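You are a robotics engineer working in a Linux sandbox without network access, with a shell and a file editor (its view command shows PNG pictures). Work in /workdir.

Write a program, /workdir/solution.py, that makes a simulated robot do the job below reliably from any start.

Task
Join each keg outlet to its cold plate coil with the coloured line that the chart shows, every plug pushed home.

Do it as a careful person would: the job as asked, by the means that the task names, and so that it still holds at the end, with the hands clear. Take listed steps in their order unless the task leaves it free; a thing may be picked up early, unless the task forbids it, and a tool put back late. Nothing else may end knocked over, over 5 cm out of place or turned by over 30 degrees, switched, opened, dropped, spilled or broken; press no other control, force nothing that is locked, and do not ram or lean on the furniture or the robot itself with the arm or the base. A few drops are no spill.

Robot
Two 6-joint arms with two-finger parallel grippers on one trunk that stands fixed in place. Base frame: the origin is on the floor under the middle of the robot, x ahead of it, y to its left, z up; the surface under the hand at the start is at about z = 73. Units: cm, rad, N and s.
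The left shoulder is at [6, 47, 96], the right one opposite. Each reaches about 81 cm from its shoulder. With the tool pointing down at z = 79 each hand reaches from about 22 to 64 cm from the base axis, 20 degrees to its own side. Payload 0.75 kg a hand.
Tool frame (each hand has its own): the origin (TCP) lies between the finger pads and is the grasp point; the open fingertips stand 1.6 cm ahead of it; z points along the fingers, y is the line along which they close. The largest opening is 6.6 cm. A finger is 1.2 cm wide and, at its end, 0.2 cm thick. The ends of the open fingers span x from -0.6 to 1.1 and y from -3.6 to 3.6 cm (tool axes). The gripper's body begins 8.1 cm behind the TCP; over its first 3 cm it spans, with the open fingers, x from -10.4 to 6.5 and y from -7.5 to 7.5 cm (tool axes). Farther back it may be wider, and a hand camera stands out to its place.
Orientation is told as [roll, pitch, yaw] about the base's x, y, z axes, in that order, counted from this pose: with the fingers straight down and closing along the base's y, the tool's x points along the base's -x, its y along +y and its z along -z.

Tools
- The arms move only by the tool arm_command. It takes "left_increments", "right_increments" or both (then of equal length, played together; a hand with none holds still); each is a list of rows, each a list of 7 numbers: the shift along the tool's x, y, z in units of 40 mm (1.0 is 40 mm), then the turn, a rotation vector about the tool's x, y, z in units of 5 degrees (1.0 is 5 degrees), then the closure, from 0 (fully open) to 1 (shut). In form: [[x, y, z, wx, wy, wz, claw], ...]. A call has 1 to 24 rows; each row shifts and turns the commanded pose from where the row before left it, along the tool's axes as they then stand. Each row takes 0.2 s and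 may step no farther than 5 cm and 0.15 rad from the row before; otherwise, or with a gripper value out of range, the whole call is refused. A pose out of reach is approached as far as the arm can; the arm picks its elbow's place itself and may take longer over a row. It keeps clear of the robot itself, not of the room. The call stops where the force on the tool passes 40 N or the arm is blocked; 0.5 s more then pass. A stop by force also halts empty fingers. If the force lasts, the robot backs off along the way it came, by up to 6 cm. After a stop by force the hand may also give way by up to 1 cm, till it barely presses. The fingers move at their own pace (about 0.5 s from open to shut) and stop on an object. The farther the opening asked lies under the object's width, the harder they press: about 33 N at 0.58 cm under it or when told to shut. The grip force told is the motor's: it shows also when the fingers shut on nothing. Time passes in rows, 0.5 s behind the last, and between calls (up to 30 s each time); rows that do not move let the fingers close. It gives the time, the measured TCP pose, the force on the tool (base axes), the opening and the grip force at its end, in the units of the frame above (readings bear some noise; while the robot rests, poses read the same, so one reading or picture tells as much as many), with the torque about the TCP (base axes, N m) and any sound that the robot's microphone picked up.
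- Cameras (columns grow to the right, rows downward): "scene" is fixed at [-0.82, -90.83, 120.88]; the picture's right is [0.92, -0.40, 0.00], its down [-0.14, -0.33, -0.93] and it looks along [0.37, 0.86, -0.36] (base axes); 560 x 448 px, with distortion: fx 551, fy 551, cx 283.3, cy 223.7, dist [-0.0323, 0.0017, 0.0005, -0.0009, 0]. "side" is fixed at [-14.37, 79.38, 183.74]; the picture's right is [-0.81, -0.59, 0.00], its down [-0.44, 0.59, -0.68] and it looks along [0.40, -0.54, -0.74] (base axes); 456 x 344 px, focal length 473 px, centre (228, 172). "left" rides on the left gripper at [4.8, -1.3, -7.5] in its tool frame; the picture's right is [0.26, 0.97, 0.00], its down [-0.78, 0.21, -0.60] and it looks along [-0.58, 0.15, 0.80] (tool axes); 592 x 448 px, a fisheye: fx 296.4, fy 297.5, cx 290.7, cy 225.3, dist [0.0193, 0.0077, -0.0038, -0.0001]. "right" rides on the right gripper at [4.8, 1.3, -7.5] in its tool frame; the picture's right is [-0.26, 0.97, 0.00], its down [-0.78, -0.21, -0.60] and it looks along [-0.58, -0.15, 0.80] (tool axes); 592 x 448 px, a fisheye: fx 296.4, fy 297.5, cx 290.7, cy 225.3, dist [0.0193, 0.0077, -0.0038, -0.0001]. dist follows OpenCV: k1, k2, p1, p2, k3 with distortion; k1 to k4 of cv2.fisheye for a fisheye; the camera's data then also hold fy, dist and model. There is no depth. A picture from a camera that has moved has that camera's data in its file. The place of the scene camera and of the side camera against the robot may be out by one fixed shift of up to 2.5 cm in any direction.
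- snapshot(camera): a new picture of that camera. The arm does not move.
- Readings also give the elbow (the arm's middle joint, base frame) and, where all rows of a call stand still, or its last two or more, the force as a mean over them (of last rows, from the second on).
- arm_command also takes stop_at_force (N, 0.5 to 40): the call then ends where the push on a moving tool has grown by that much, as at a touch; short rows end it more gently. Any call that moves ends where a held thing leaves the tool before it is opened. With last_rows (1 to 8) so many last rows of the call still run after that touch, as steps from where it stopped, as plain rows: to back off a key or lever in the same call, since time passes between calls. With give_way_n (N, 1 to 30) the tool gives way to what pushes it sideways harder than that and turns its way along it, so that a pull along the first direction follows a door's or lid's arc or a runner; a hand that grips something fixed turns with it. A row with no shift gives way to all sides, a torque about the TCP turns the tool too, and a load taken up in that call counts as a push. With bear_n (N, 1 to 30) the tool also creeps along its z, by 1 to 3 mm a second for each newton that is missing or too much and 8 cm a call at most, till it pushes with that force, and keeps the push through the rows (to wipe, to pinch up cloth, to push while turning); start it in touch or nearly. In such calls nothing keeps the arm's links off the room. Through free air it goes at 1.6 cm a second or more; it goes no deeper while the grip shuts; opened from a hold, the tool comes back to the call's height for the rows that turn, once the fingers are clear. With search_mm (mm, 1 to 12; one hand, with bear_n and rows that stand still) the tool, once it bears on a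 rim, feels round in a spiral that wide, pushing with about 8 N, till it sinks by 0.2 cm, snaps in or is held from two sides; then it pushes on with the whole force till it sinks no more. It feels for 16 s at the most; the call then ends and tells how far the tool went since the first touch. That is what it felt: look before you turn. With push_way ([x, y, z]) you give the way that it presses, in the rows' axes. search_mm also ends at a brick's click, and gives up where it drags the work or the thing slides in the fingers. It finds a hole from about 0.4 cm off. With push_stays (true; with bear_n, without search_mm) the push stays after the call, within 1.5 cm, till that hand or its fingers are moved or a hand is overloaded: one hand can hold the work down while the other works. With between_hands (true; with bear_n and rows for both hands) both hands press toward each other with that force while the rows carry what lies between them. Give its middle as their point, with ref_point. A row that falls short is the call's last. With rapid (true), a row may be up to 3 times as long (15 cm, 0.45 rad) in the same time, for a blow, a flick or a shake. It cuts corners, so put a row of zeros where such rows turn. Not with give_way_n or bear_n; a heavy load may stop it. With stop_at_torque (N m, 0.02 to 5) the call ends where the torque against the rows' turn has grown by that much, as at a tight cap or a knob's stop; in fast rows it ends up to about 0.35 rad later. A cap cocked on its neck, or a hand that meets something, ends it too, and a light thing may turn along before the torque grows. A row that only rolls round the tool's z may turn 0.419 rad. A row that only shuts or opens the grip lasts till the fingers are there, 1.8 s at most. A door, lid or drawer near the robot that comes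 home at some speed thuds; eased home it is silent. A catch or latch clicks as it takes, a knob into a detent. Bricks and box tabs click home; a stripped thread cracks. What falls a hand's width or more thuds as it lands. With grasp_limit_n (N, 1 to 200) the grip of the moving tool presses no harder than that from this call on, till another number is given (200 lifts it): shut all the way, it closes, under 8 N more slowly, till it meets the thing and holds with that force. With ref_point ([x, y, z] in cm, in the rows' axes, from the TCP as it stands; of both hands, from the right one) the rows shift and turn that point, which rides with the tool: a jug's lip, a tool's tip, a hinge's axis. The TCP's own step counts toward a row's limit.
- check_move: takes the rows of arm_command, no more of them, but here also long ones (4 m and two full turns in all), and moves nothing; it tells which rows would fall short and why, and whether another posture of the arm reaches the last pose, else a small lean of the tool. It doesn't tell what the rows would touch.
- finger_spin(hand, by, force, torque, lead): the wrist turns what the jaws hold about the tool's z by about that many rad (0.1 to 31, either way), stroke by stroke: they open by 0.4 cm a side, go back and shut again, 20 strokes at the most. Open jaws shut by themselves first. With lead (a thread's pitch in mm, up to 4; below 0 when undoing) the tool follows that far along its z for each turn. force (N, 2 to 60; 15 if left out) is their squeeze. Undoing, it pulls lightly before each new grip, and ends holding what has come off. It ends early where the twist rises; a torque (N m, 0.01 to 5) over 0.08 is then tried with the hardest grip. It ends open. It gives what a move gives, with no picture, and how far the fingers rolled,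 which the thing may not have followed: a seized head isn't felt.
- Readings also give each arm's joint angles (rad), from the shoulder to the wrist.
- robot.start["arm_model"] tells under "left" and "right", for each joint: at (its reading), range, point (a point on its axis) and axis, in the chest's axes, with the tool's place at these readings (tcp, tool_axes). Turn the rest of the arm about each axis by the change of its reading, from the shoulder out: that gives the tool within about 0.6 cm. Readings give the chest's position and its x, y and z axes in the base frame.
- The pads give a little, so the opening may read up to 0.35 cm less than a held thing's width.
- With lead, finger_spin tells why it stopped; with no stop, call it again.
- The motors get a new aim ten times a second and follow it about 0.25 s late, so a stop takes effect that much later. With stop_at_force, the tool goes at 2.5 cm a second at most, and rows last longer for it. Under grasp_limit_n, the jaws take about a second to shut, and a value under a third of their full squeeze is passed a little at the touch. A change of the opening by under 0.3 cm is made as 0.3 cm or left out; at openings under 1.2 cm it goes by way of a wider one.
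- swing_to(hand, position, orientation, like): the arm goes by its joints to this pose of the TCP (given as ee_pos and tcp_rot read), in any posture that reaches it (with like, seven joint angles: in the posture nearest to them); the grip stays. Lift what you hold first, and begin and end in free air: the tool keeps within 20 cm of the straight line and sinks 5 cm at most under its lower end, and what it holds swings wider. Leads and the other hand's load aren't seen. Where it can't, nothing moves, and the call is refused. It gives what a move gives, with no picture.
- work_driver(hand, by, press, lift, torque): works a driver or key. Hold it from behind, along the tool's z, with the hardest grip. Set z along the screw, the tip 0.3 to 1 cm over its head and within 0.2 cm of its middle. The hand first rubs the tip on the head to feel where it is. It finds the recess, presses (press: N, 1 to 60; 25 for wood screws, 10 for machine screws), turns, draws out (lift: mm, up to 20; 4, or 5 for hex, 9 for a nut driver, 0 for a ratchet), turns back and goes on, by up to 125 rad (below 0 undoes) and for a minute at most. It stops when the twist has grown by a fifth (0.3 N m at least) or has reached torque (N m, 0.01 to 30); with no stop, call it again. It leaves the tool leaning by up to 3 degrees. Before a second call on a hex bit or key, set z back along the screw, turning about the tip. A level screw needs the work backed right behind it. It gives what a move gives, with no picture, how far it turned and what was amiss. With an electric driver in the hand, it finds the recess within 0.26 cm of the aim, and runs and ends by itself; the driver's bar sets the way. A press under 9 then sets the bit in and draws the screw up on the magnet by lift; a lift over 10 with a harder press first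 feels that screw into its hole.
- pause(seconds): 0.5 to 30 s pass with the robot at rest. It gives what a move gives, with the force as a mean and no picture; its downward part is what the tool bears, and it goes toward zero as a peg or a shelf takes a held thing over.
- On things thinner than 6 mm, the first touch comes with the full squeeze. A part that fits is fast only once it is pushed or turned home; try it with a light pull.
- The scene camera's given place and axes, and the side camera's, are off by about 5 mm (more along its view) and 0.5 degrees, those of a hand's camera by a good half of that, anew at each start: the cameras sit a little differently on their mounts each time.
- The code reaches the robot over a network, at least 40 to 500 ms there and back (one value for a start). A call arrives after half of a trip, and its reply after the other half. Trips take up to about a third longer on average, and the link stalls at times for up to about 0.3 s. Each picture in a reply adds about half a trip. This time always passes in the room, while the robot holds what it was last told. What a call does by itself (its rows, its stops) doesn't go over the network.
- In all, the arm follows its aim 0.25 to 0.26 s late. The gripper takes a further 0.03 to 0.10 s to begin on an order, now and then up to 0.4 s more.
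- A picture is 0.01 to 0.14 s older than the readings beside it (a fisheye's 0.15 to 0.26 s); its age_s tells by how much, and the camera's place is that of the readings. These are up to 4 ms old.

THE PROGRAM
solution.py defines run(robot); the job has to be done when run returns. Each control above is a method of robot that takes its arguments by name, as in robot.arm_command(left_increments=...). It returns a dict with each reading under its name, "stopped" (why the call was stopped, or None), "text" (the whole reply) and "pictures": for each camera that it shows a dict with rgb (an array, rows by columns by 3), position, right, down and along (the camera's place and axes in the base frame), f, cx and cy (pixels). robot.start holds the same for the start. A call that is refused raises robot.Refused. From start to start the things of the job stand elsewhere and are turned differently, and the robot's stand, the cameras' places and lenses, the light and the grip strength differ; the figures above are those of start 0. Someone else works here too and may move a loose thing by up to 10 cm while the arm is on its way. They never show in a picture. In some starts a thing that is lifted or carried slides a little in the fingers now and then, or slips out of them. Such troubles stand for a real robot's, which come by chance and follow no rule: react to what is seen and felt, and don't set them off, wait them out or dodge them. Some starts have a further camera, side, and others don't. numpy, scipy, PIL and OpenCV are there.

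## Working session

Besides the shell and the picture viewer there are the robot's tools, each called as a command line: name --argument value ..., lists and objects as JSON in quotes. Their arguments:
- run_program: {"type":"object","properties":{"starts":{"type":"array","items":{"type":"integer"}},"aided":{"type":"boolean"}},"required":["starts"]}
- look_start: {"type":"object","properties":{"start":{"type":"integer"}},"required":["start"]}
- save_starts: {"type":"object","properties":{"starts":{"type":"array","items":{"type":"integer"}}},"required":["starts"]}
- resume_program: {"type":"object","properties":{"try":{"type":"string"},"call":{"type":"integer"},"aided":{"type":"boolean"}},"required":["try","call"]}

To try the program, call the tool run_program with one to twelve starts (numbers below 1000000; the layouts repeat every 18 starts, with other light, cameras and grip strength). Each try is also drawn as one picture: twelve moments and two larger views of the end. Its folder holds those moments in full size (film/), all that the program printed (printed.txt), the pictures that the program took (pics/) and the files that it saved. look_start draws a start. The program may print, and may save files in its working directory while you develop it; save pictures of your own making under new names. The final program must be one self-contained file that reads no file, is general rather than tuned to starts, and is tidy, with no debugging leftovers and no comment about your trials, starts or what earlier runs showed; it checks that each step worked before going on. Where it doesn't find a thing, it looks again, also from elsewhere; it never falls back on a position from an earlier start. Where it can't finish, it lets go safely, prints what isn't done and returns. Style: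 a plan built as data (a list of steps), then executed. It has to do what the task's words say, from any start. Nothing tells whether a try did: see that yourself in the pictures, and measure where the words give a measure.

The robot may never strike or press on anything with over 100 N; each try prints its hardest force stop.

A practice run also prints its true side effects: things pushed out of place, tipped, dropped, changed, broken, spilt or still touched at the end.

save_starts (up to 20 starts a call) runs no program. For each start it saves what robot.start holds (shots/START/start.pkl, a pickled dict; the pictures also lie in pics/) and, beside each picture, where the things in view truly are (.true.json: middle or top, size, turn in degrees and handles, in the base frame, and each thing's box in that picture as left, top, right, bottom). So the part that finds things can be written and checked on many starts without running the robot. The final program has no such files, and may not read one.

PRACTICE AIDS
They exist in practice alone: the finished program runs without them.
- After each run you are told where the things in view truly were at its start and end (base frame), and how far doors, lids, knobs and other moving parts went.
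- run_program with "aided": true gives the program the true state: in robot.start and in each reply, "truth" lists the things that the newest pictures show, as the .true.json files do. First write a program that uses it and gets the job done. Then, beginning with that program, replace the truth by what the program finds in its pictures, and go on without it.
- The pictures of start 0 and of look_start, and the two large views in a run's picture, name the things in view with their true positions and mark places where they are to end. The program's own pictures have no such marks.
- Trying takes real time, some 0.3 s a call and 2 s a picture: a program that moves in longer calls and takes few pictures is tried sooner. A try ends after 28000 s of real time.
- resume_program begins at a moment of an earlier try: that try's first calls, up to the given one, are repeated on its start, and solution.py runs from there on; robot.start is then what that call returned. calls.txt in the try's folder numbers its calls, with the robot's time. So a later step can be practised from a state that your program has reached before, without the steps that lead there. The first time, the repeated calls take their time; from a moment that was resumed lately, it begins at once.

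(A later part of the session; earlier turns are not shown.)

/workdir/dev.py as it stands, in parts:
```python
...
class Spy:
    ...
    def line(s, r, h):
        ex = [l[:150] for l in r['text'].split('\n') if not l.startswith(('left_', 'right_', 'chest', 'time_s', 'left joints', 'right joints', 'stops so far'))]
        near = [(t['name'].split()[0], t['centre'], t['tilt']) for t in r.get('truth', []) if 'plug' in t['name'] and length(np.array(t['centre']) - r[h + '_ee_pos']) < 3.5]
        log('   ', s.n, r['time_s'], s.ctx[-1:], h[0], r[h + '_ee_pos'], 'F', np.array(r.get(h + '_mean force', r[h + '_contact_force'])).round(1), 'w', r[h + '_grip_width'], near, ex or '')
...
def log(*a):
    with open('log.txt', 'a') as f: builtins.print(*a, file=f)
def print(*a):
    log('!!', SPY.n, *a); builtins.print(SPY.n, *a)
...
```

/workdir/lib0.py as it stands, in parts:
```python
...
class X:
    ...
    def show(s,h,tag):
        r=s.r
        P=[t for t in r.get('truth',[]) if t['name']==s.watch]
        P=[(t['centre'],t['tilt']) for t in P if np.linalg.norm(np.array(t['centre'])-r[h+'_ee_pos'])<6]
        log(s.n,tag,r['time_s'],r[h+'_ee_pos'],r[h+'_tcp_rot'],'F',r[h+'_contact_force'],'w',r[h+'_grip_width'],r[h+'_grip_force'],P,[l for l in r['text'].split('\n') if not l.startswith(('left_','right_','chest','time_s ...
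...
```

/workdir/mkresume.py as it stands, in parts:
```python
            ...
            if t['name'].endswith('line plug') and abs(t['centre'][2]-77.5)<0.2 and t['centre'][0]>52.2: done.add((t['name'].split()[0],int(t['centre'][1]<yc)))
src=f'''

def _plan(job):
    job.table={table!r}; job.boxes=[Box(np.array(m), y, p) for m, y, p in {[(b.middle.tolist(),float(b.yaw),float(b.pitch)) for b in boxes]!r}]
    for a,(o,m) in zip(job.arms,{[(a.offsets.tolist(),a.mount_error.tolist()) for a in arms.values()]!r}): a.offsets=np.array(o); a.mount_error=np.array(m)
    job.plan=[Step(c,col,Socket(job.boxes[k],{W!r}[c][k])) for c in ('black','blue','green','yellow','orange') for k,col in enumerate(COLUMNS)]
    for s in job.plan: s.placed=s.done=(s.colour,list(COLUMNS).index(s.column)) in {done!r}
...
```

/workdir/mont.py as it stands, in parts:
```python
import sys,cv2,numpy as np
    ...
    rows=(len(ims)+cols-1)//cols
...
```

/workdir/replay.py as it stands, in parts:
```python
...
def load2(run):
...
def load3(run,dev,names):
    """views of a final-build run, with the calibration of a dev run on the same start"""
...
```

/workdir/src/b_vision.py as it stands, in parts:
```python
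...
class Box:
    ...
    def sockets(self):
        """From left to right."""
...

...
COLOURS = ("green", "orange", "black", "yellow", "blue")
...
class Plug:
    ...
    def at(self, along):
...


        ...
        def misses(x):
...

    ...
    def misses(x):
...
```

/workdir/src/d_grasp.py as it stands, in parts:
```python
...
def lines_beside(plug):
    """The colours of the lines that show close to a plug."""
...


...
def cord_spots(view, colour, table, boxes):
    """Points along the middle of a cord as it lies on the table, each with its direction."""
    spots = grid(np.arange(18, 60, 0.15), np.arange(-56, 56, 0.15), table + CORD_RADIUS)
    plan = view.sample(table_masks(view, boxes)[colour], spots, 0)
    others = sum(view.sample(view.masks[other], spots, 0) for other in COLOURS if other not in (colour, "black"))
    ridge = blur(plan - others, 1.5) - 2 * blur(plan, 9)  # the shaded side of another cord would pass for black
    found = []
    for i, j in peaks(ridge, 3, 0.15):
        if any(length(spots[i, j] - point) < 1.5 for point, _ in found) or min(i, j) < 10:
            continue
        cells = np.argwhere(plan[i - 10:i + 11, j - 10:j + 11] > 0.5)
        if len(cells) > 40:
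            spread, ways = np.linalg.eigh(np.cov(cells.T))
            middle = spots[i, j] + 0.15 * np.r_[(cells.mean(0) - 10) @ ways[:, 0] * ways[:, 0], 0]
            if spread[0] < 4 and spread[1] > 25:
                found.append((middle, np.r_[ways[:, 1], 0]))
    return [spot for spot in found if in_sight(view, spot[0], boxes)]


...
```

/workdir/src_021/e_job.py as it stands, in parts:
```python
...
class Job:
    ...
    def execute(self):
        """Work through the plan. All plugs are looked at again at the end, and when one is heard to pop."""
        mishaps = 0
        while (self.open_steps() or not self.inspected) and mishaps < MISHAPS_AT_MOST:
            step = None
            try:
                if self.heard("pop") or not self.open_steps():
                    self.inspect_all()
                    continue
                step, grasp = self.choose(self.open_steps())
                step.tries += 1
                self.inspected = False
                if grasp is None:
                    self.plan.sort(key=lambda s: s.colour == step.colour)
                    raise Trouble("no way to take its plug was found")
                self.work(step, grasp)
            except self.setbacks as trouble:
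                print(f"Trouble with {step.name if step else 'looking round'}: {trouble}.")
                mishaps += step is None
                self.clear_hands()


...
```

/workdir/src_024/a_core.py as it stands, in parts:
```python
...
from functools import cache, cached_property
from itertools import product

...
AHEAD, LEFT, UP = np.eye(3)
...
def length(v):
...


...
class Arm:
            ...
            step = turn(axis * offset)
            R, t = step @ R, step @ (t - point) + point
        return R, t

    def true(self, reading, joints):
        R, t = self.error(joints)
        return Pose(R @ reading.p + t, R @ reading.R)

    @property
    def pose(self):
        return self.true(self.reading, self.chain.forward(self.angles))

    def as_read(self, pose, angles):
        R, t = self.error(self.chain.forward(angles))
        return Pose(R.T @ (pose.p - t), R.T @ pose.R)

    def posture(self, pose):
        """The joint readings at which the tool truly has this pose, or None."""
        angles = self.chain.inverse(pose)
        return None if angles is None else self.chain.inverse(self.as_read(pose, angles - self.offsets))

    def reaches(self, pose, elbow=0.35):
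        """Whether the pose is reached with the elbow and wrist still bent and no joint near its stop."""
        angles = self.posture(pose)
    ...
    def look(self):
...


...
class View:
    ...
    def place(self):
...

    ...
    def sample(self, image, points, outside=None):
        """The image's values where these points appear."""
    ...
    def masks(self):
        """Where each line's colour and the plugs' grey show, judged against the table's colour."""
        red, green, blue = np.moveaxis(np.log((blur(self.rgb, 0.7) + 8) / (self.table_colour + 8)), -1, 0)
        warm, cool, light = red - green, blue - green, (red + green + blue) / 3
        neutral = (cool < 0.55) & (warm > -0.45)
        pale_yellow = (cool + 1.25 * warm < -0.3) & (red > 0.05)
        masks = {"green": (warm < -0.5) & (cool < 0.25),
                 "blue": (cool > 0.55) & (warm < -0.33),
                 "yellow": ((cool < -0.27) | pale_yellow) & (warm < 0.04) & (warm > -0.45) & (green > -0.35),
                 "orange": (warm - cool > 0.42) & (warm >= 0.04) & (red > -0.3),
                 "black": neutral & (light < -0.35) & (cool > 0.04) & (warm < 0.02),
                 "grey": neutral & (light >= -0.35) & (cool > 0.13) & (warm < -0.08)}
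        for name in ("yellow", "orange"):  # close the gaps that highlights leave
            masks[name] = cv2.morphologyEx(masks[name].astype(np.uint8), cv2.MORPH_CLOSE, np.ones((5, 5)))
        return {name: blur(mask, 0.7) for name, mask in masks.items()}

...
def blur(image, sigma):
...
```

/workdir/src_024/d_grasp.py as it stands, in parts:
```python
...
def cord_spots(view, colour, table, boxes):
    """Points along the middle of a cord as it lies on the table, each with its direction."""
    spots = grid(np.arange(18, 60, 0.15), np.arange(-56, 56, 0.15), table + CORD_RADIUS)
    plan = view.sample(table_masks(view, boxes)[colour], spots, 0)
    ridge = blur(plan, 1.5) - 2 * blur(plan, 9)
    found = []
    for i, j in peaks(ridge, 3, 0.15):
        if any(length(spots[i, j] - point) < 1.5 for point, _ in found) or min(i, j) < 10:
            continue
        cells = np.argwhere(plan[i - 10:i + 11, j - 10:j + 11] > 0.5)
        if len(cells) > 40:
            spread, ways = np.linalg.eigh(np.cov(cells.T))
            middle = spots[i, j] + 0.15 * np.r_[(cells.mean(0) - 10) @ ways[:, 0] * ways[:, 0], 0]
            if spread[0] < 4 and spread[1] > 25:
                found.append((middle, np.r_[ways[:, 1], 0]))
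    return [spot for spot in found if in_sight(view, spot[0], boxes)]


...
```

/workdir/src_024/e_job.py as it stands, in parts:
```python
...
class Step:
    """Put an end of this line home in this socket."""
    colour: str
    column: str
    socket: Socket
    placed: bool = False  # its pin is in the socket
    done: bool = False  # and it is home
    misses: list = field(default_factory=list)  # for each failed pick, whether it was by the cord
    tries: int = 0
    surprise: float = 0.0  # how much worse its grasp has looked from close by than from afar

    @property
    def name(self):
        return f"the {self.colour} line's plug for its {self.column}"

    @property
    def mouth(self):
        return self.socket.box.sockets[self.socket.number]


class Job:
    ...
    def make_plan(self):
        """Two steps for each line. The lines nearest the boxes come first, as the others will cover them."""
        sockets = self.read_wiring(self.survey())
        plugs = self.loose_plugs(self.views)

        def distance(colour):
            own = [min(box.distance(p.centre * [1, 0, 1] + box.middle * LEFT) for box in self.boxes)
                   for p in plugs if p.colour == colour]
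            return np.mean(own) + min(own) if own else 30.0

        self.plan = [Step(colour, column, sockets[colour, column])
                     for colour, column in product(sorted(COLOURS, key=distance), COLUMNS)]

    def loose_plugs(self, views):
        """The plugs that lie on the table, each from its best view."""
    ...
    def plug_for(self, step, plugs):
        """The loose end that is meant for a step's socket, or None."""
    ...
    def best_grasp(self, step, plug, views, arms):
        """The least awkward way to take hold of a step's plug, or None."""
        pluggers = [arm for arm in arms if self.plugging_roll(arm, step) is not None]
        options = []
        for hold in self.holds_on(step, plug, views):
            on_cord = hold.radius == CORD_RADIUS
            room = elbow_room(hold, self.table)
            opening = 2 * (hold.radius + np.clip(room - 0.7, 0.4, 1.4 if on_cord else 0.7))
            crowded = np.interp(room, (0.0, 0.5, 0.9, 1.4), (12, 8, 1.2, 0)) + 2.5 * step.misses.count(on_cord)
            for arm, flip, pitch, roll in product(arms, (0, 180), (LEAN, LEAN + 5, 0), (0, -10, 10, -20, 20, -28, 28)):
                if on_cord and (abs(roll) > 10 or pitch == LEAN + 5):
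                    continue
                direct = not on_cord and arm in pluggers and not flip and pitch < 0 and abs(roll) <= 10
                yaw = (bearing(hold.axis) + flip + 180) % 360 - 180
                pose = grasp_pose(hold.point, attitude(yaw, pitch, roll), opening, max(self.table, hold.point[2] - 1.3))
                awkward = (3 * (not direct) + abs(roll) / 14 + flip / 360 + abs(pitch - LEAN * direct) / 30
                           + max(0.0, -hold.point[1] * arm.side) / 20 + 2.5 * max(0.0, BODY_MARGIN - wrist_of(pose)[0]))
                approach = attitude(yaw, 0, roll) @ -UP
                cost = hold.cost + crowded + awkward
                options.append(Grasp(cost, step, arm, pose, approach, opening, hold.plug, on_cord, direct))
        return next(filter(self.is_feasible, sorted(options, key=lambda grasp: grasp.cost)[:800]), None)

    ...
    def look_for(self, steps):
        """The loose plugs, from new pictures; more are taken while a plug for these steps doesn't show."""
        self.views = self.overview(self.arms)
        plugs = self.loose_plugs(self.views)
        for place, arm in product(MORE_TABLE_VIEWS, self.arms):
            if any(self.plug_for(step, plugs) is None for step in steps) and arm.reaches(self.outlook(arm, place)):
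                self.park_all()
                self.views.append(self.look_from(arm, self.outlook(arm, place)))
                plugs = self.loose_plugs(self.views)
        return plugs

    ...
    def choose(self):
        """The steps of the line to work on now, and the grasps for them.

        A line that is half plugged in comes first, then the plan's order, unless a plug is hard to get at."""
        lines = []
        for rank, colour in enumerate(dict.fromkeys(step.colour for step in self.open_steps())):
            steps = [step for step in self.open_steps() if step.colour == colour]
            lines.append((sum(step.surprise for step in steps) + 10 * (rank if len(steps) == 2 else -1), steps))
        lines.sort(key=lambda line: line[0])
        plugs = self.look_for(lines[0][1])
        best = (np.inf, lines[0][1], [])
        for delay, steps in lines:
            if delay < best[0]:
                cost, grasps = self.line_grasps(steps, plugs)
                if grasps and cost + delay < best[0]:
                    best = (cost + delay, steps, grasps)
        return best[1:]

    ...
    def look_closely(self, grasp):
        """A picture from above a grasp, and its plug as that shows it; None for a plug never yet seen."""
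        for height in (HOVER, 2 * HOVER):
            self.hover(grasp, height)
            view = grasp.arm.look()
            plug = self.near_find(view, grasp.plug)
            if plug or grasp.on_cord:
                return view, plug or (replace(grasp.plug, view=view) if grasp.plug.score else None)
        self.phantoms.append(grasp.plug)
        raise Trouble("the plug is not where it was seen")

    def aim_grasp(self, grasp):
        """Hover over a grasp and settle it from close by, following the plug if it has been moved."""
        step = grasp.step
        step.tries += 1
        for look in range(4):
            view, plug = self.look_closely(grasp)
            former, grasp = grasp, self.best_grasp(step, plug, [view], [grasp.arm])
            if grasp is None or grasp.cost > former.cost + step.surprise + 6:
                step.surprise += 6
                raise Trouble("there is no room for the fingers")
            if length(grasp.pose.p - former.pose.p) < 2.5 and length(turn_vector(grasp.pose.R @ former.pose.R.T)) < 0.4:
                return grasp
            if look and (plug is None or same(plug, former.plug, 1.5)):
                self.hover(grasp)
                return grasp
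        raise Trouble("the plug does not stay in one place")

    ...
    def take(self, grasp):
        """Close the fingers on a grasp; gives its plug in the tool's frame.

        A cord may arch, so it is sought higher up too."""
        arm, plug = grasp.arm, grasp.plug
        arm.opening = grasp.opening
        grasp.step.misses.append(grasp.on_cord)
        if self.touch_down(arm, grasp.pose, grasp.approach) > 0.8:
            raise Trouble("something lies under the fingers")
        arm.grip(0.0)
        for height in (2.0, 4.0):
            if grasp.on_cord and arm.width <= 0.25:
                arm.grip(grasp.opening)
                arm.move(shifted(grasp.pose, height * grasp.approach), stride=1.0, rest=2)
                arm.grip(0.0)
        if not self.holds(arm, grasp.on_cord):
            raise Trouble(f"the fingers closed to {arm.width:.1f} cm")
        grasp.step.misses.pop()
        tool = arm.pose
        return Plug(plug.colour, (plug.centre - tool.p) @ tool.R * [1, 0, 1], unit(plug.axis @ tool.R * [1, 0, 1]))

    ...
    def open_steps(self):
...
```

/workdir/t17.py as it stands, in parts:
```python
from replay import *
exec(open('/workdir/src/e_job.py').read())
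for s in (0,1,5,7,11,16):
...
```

View /workdir/v/a.png

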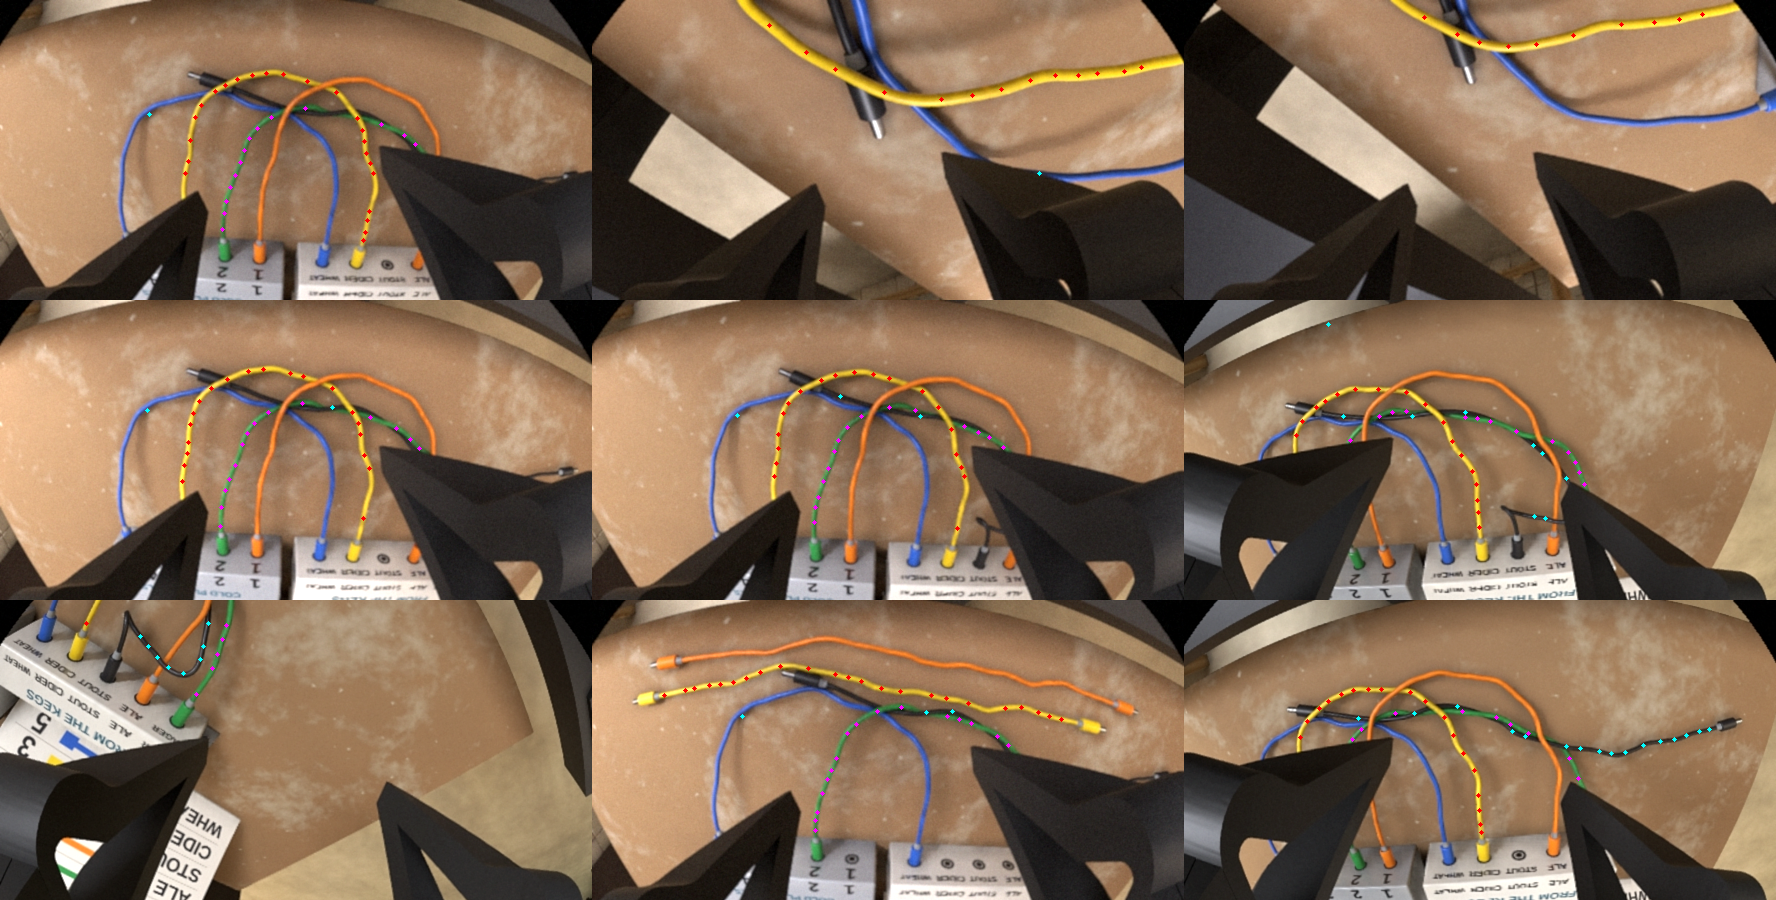

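```bash
cd /workdir
cat > t30.py <<'E'
from replay import *
out=[]
for run in ['025_start111']+[r.split('/')[-1] for r in sorted(glob.glob('/workdir/runs/023_*'))]:
    arms,V,boxes,table=load2(run); A=[]
    for v in [v for v in V if v.ctx[-1:]==['choose'] or 'aim_grasp' in v.ctx][::3]:
        L=[t for t in v.truth if t['name']=='black beer line']
        light=np.log((blur(v.rgb,0.7)+8)/(v.table_colour+8))
        for pt,ax in cord_spots(v,'black',table,boxes):
            side=np.cross(ax,UP)
            P=pt+np.arange(-0.5,0.51,0.25)[:,None,None]*ax+np.arange(-0.9,0.91,0.1)[:,None]*side
            l=v.sample(light,P).mean(0)
            oth=v.sample(v.masks['blue']+v.masks['green'],P,0).mean(0)
            A.append((l[7:12].mean(0).mean(),(l[7:12,2]-l[7:12,0]).mean(),oth[5:14].mean(),v.n,*pt[:2]))
            out.append((run,*A[-1]))
    A=np.array(A); iso=A[:,2]<0.02
    print(run,len(A),'iso light',np.percentile(A[iso,0],[5,50,95,100]),'iso blue-red',np.percentile(A[iso,1],[5,50,95]),'adj',(~iso).sum(),np.sort(A[~iso,0])[-6:],np.sort(A[~iso,2])[-6:])
arms,V,boxes,table=load3('024_start111','025_start111',[('450_right',6.6),('466_right',6.6),('554_right',6.6),('550_left',6.6)])
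for v in V:
    light=np.log((blur(v.rgb,0.7)+8)/(v.table_colour+8))
    for pt,ax in cord_spots(v,'black',table,boxes):
        side=np.cross(ax,UP)
        P=pt+np.arange(-0.5,0.51,0.25)[:,None,None]*ax+np.arange(-0.9,0.91,0.1)[:,None]*side
        l=v.sample(light,P).mean(0); oth=v.sample(v.masks['blue']+v.masks['green'],P,0).mean(0)
        print(v.n,pt,np.array([l[7:12].mean(),(l[7:12,2]-l[7:12,0]).mean(),oth[5:14].mean()]))
E
time python t30.py
```

```text
025_start111 54 iso light [-0.83 -0.68 -0.45 -0.4 ] iso blue-red [0.09 0.3  0.36] adj 10 [-0.73 -0.7  -0.68 -0.68 -0.57 -0.45] [0.18 0.18 0.19 0.2  0.21 0.21]
023_start18 78 iso light [-1.05 -0.71 -0.57 -0.31] iso blue-red [0.18 0.29 0.45] adj 4 [-0.69 -0.62 -0.49 -0.43] [0.09 0.11 0.12 0.12]
023_start21 107 iso light [-0.82 -0.67 -0.57 -0.54] iso blue-red [0.23 0.29 0.35] adj 18 [-0.55 -0.54 -0.53 -0.53 -0.46 -0.44] [0.24 0.25 0.25 0.29 0.29 0.3 ]
023_start22 156 iso light [-1.09 -0.74 -0.61 -0.57] iso blue-red [0.19 0.27 0.34] adj 10 [-0.68 -0.65 -0.63 -0.62 -0.54 -0.46] [0.15 0.15 0.15 0.18 0.19 0.21]
023_start23 54 iso light [-0.89 -0.75 -0.61 -0.54] iso blue-red [0.11 0.29 0.38] adj 16 [-0.66 -0.61 -0.59 -0.54 -0.51 -0.42] [0.15 0.16 0.19 0.2  0.23 0.25]
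023_start24 140 iso light [-0.93 -0.67 -0.47 -0.46] iso blue-red [0.15 0.22 0.36] adj 3 [-0.81 -0.63 -0.63] [0.02 0.03 0.06]
023_start26 168 iso light [-1.1  -0.86 -0.59 -0.53] iso blue-red [0.15 0.25 0.35] adj 10 [-0.79 -0.62 -0.6  -0.6  -0.51 -0.5 ] [0.11 0.12 0.17 0.2  0.21 0.29]
023_start35 162 iso light [-1.2  -0.69 -0.48 -0.37] iso blue-red [0.13 0.24 0.38] adj 10 [-0.8  -0.71 -0.71 -0.69 -0.53 -0.47] [0.16 0.19 0.21 0.22 0.23 0.25]
023_start37 157 iso light [-0.9  -0.69 -0.51 -0.4 ] iso blue-red [0.1  0.21 0.32] adj 4 [-0.81 -0.71 -0.51 -0.43] [0.03 0.03 0.09 0.12]
023_start38 82 iso light [-0.93 -0.7  -0.45 -0.38] iso blue-red [0.16 0.27 0.37] adj 7 [-0.92 -0.86 -0.7  -0.64 -0.59 -0.51] [0.03 0.04 0.07 0.09 0.22 0.33]
023_start43 136 iso light [-1.   -0.72 -0.55 -0.5 ] iso blue-red [0.11 0.25 0.37] adj 15 [-0.59 -0.59 -0.57 -0.57 -0.53 -0.51] [0.15 0.17 0.17 0.18 0.18 0.2 ]
023_start45 140 iso light [-1.05 -0.74 -0.54 -0.38] iso blue-red [0.19 0.3  0.39] adj 4 [-0.88 -0.63 -0.58 -0.56] [0.03 0.04 0.14 0.24]
023_start46 70 iso light [-0.98 -0.75 -0.64 -0.56] iso blue-red [0.16 0.27 0.41] adj 1 [-0.76] [0.23]
450 [ 33.95 -23.51  73.43] [-0.48  0.28  0.15]
466 [32.54 -0.65 73.43] [-0.93  0.19  0.  ]
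466 [ 34.01 -23.63  73.43] [-0.44  0.3   0.17]
554 [ 31.66 -10.7   73.43] [-1.03  0.28  0.  ]
554 [ 34.11 -23.81  73.43] [-0.42  0.31  0.16]
554 [33.26 -1.25 73.43] [-0.8   0.27  0.15]
550 [38.31 12.94 73.43] [-0.82  0.3   0.  ]
550 [ 31.73 -10.22  73.43] [-0.67  0.41  0.  ]
550 [39.44 14.06 73.43] [-0.74  0.21  0.  ]
550 [50.17 15.07 73.43] [-0.53  0.36  0.  ]
550 [43.49 17.66 73.43] [-0.68  0.3   0.  ]
550 [49.62 13.31 73.43] [-0.67  0.33  0.  ]
550 [20.33 -9.34 73.43] [-0.39  0.12  0.  ]
550 [33.38  4.88 73.43] [-0.84  0.26  0.2 ]
550 [33.2  -1.55 73.43] [-0.55  0.38  0.19]
real	0m46.749s
user	0m46.328s
sys	0m0.937s
```

```bash
cd /workdir
python - <<'E'
def rep(a,b):
    global s
    assert s.count(a)==1,a
    s=s.replace(a,b)
p='/workdir/src/a_core.py'; s=open(p).read()
rep('''                 "grey": neutral''','''                 "dark": blur(light, 0.7) < -0.53,
                 "grey": neutral''')
rep('''"""Where each line's colour and the plugs' grey show, judged against the table's colour."""''','''"""Where each line's colour, deep shades and the plugs' grey show, judged against the table's colour."""''')
open(p,'w').write(s)
p='/workdir/src/d_grasp.py'; s=open(p).read()
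rep('''    others = sum(view.sample(view.masks[other], spots, 0) for other in COLOURS if other not in (colour, "black"))
    ridge = blur(plan - others, 1.5) - 2 * blur(plan, 9)  # the shaded side of another cord would pass for black
''','''    ridge = blur(plan, 1.5) - 2 * blur(plan, 9)
    if colour == "black":  # the shaded side of another cord is less dark
        ridge *= blur(view.sample(view.masks["dark"], spots, 0), 2) > 0.45
''')
open(p,'w').write(s)

p='/workdir/src/e_job.py'; s=open(p).read()
rep('''    misses: list = field(default_factory=list)  # for each failed pick, whether it was by the cord
''','''    misses: list = field(default_factory=list)  # the grasps that have failed since the plug was last laid down
''')
rep('''    @property
    def mouth(self):
        return self.socket.box.sockets[self.socket.number]
''','''    @property
    def mouth(self):
        return self.socket.box.sockets[self.socket.number]

    def discouragement(self, point, on_cord):
        """What the failed grasps add to the cost of another, so that it is tried in a new way or place."""
        return sum(2.5 + 4 * (on_cord and length(miss.pose.p - point) < 4) for miss in self.misses if miss.on_cord == on_cord)
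''')
rep("+ 2.5 * step.misses.count(on_cord)","+ step.discouragement(hold.point, on_cord)")
rep('''        """The loose plugs, from new pictures; more are taken while a plug for these steps doesn't show."""
''','''        """The loose plugs, from new pictures; more are taken while a plug for these steps doesn't show.

        If it never does, the finds that were dismissed count again at the next look."""
''')
rep('''                plugs = self.loose_plugs(self.views)
        return plugs
''','''                plugs = self.loose_plugs(self.views)
        if any(self.plug_for(step, plugs) is None for step in steps):
            self.phantoms.clear()
        return plugs
''')
rep('''        A line that is half plugged in comes first, then the plan's order, unless a plug is hard to get at."""
        lines = []
        for rank, colour in enumerate(dict.fromkeys(step.colour for step in self.open_steps())):
            steps = [step for step in self.open_steps() if step.colour == colour]
            lines.append((sum(step.surprise for step in steps) + 10 * (rank if len(steps) == 2 else -1), steps))
        lines.sort(key=lambda line: line[0])
        plugs = self.look_for(lines[0][1])
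        best = (np.inf, lines[0][1], [])
        for delay, steps in lines:
            if delay < best[0]:
''','''        A line that is half plugged in comes first, then the plan's order. A plug that is hard to get at
        may wait for the lines in its way, but seldom for others, which would only bury it."""
        lines = sorted((list(steps) for _, steps in groupby(self.open_steps(), lambda step: step.colour)), key=len)
        plugs = self.look_for(lines[0])
        in_the_way = {colour for plug in plugs if plug.colour == lines[0][0].colour for colour in lines_beside(plug)}
        best = (np.inf, lines[0], [])
        for rank, steps in enumerate(lines):
            delay = sum(step.surprise for step in steps) + rank * (10 if steps[0].colour in in_the_way else 22)
            if delay < best[0]:
''')
rep('''        self.phantoms.append(grasp.plug)
''','''        self.phantoms.append(grasp.plug)
        grasp.step.misses.append(grasp)
''')
rep('''                step.surprise += 6
''','''                step.surprise += 6
                step.misses += [former] * (grasp is None)
''')
rep('''        grasp.step.misses.append(grasp.on_cord)
        if self.touch_down''','''        grasp.step.misses.append(grasp)
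        if self.touch_down''')
rep('''                grasp.step.misses.append(grasp.on_cord)
''','''                grasp.step.misses.append(grasp)
''')
open(p,'w').write(s)
p='/workdir/src/a_core.py'; s=open(p).read()
rep("from itertools import product","from itertools import groupby, product")
open(p,'w').write(s)
E
python t29.py; grep -n "misses" src/e_job.py
```

```text
450 [(array([ 29.72, -15.29,  73.91]), {'yellow', 'black', 'blue'})]
456 []
458 []
466 [(array([ 29.7 , -15.28,  73.91]), {'yellow', 'black', 'blue'})]
554 [(array([ 29.32, -15.79,  73.91]), {'yellow', 'black'})]
550 []
552 []
274 [(array([ 29.32, -15.11,  73.91]), {'yellow', 'black', 'blue'}), (array([ 30.79, -10.77,  73.92]), {'yellow', 'black', 'blue'})]
446 [(array([34.22, 43.05, 73.92]), {'black'}), (array([ 29.69, -15.16,  73.92]), {'yellow', 'black', 'blue'})]
33:    misses: list = field(default_factory=list)  # the grasps that have failed since the plug was last laid down
47:        return sum(2.5 + 4 * (on_cord and length(miss.pose.p - point) < 4) for miss in self.misses if miss.on_cord == on_cord)
325:        grasp.step.misses.append(grasp)
337:                step.misses += [former] * (grasp is None)
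366:        grasp.step.misses.append(grasp)
377:        grasp.step.misses.pop()
407:                grasp.step.misses.append(grasp)
447:        grasp.step.misses.clear()
```

View /workdir/v/a.png

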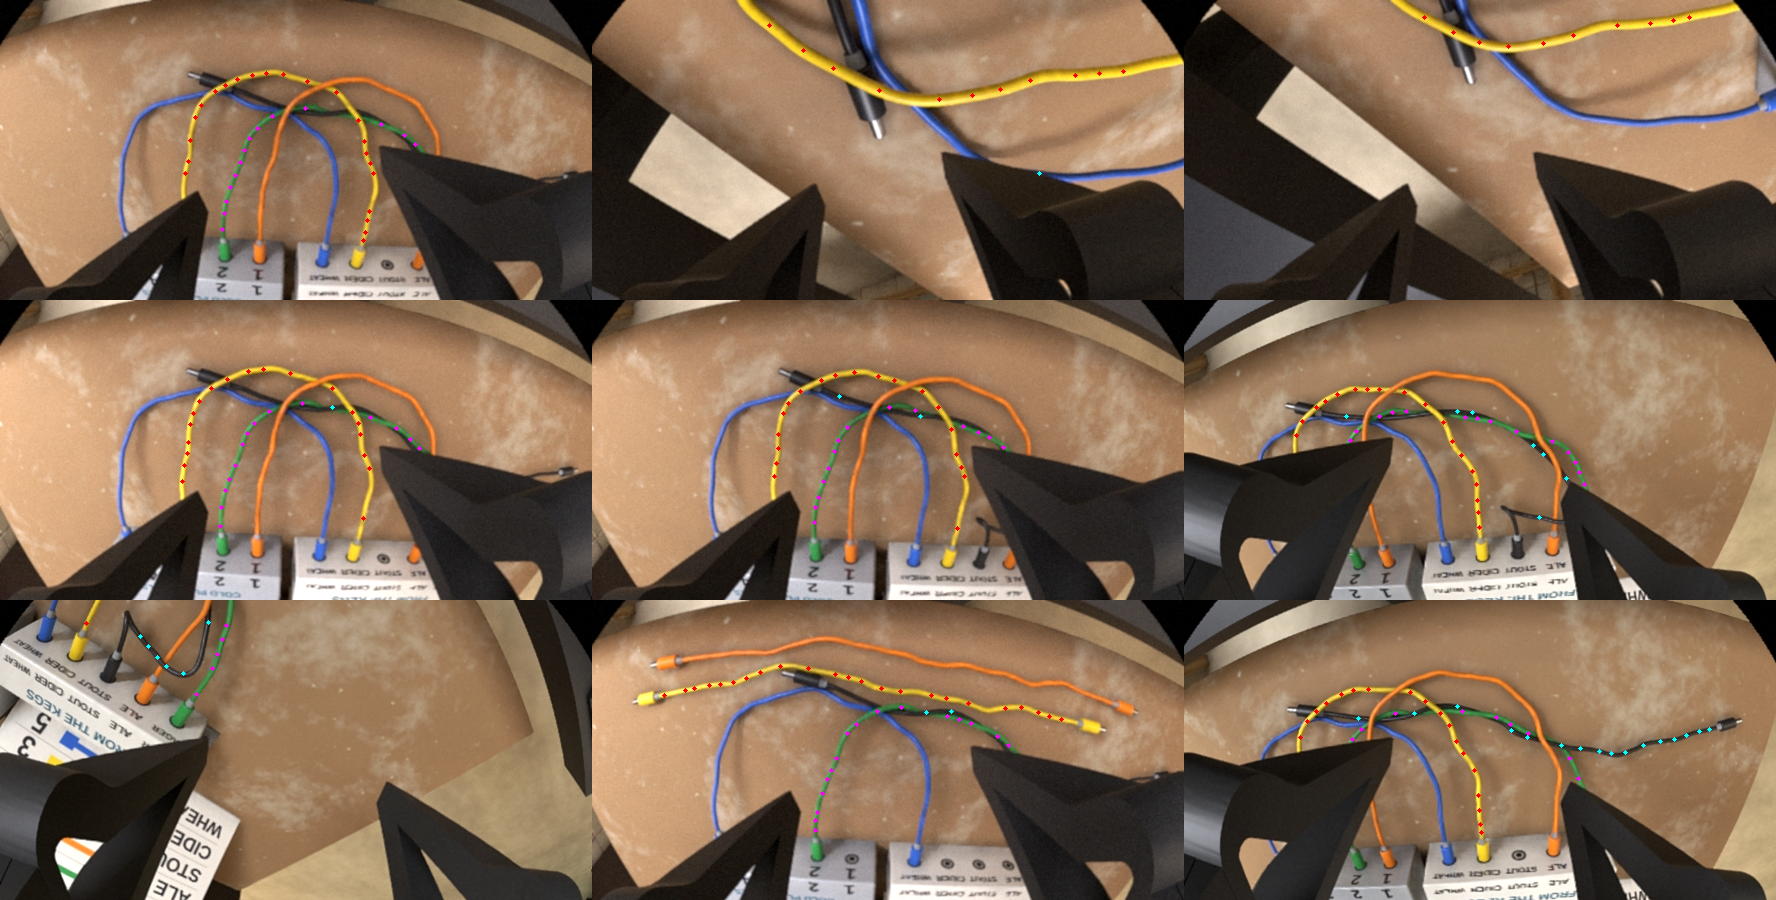

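```bash
cd /workdir
python - <<'E'
def rep(a,b):
    global s
    assert s.count(a)==1,a
    s=s.replace(a,b)
p='/workdir/src/e_job.py'; s=open(p).read()
rep('''            if grasp is None or grasp.cost > former.cost + step.surprise + 6:
                step.surprise += 6
                step.misses += [former] * (grasp is None)
''','''            if grasp is None:
                step.misses.append(former)
            if grasp is None or grasp.cost > former.cost + step.surprise + 6:
                step.surprise += 6
''')
open(p,'w').write(s)
p='/workdir/mkresume.py'; s=open(p).read()
rep("src=f'''","""if len(sys.argv)>3: done={(c,k) for c in W for k in (0,1) if c not in sys.argv[3].split(',') and f'{c}{k}' not in sys.argv[3].split(',')}
order=sys.argv[4].split(',') if len(sys.argv)>4 else ('black','blue','green','yellow','orange')
src=f'''""")
rep("for c in ('black','blue','green','yellow','orange') for","for c in {order!r} for")
open(p,'w').write(s)
E
python mkresume.py 025_start111 0 black; grep -n snapshot runs/024_start111/calls.txt | awk 'NR>=78 && NR<=100'; ls runs/024_start111/pics | grep png | sort -n | awk 'NR>4' | awk 'NR>=78 && NR<=100' | tr '\n' ' '
```

```text
1802 solution.py
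[('blue', 0), ('blue', 1), ('green', 0), ('green', 1), ('orange', 0), ('orange', 1), ('yellow', 0), ('yellow', 1)]
396:396 784.7 s snapshot
399:399 792.3 s snapshot
401:401 795.8 s snapshot
403:403 799.5 s snapshot
405:405 803.1 s snapshot
409:409 814.9 s snapshot
411:411 818.3 s snapshot
414:414 827.7 s snapshot
416:416 831.1 s snapshot
418:418 834.8 s snapshot
420:420 838.5 s snapshot
424:424 849.1 s snapshot
427:427 859.8 s snapshot
430:430 869.6 s snapshot
433:433 878.4 s snapshot
436:436 887.2 s snapshot
439:439 896.6 s snapshot
442:442 906.3 s snapshot
445:445 915.9 s snapshot
448:448 927.1 s snapshot
451:451 939.5 s snapshot
454:454 951.6 s snapshot
457:457 963.7 s snapshot
443_right.png 446_left.png 448_left.png 450_right.png 452_right.png 456_right.png 458_right.png 462_left.png 464_left.png 466_right.png 468_right.png 472_left.png 475_right.png 479_left.png 482_right.png 485_left.png 488_right.png 491_left.png 495_right.png 498_left.png 501_right.png 504_left.png 507_right.png 
```

resume_program --try "024_start111" --call 397 --aided true

```text
start 111: the program ran to its end; ended at 1126 s after 162 calls; force stops 1, the hardest at 40 N; side effects: none; picture: runs/026_start111/film.png
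truly, at the start (base frame, cm): green beer line middle [34.6, -8.4, 73.5]; green line plug middle [35.7, 21.8, 73.8], turned -1.0 degrees; green line plug middle [33.6, -38.7, 73.8], turned 179.0 degrees; orange beer line middle [26.4, -3.8, 73.4]; orange line plug middle [26.8, 26.6, 73.8], turned 179.0 degrees; orange line plug middle [26.0, -34.2, 73.8], turned 0.0 degrees; black beer line middle [35.0, 4.8, 73.7]; black line plug middle [33.0, 35.1, 73.8], turned -178.0 degrees; black line plug middle [39.0, -25.2, 73.8], turned 12.0 degrees; yellow beer line middle [30.8, -8.8, 73.4]; yellow line plug middle [31.3, 21.6, 73.8], turned 179.0 degrees; yellow line plug middle [30.3, -39.2, 73.8], turned -1.0 degrees; blue beer line middle [42.5, -7.8, 73.4]; blue line plug middle [46.1, 22.4, 73.8], turned 173.0 degrees; blue line plug middle [38.9, -38.0, 73.8], turned 173.0 degrees
truly, at the end (base frame, cm): green beer line middle [39.3, 0.0, 75.3]; green line plug middle [52.4, 19.4, 77.5], turned -85.0 degrees; green line plug middle [52.4, -14.5, 77.5], turned 108.0 degrees; orange beer line middle [37.6, 0.1, 75.5]; orange line plug middle [52.4, 14.5, 77.5], turned 89.0 degrees; orange line plug middle [52.4, -9.5, 77.5], turned 93.0 degrees; black beer line middle [39.7, -4.5, 75.5]; black line plug middle [52.4, 9.5, 77.5], turned -91.0 degrees; black line plug middle [52.4, -24.5, 77.5], turned -91.0 degrees; yellow beer line middle [37.9, -9.6, 75.5]; yellow line plug middle [52.4, 4.5, 77.5], turned -86.0 degrees; yellow line plug middle [52.4, -19.5, 77.5], turned 91.0 degrees; blue beer line middle [38.2, -14.5, 75.2]; blue line plug middle [52.4, -0.5, 77.5], turned -90.0 degrees; blue line plug middle [52.4, -29.5, 77.5], turned -91.0 degrees
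26 Trouble with the black line: it slipped from the fingers.
162 All ten plugs are home.
done 10 tries [3, 3, 0, 0, 0, 0, 0, 0, 0, 0] cpu 15
```

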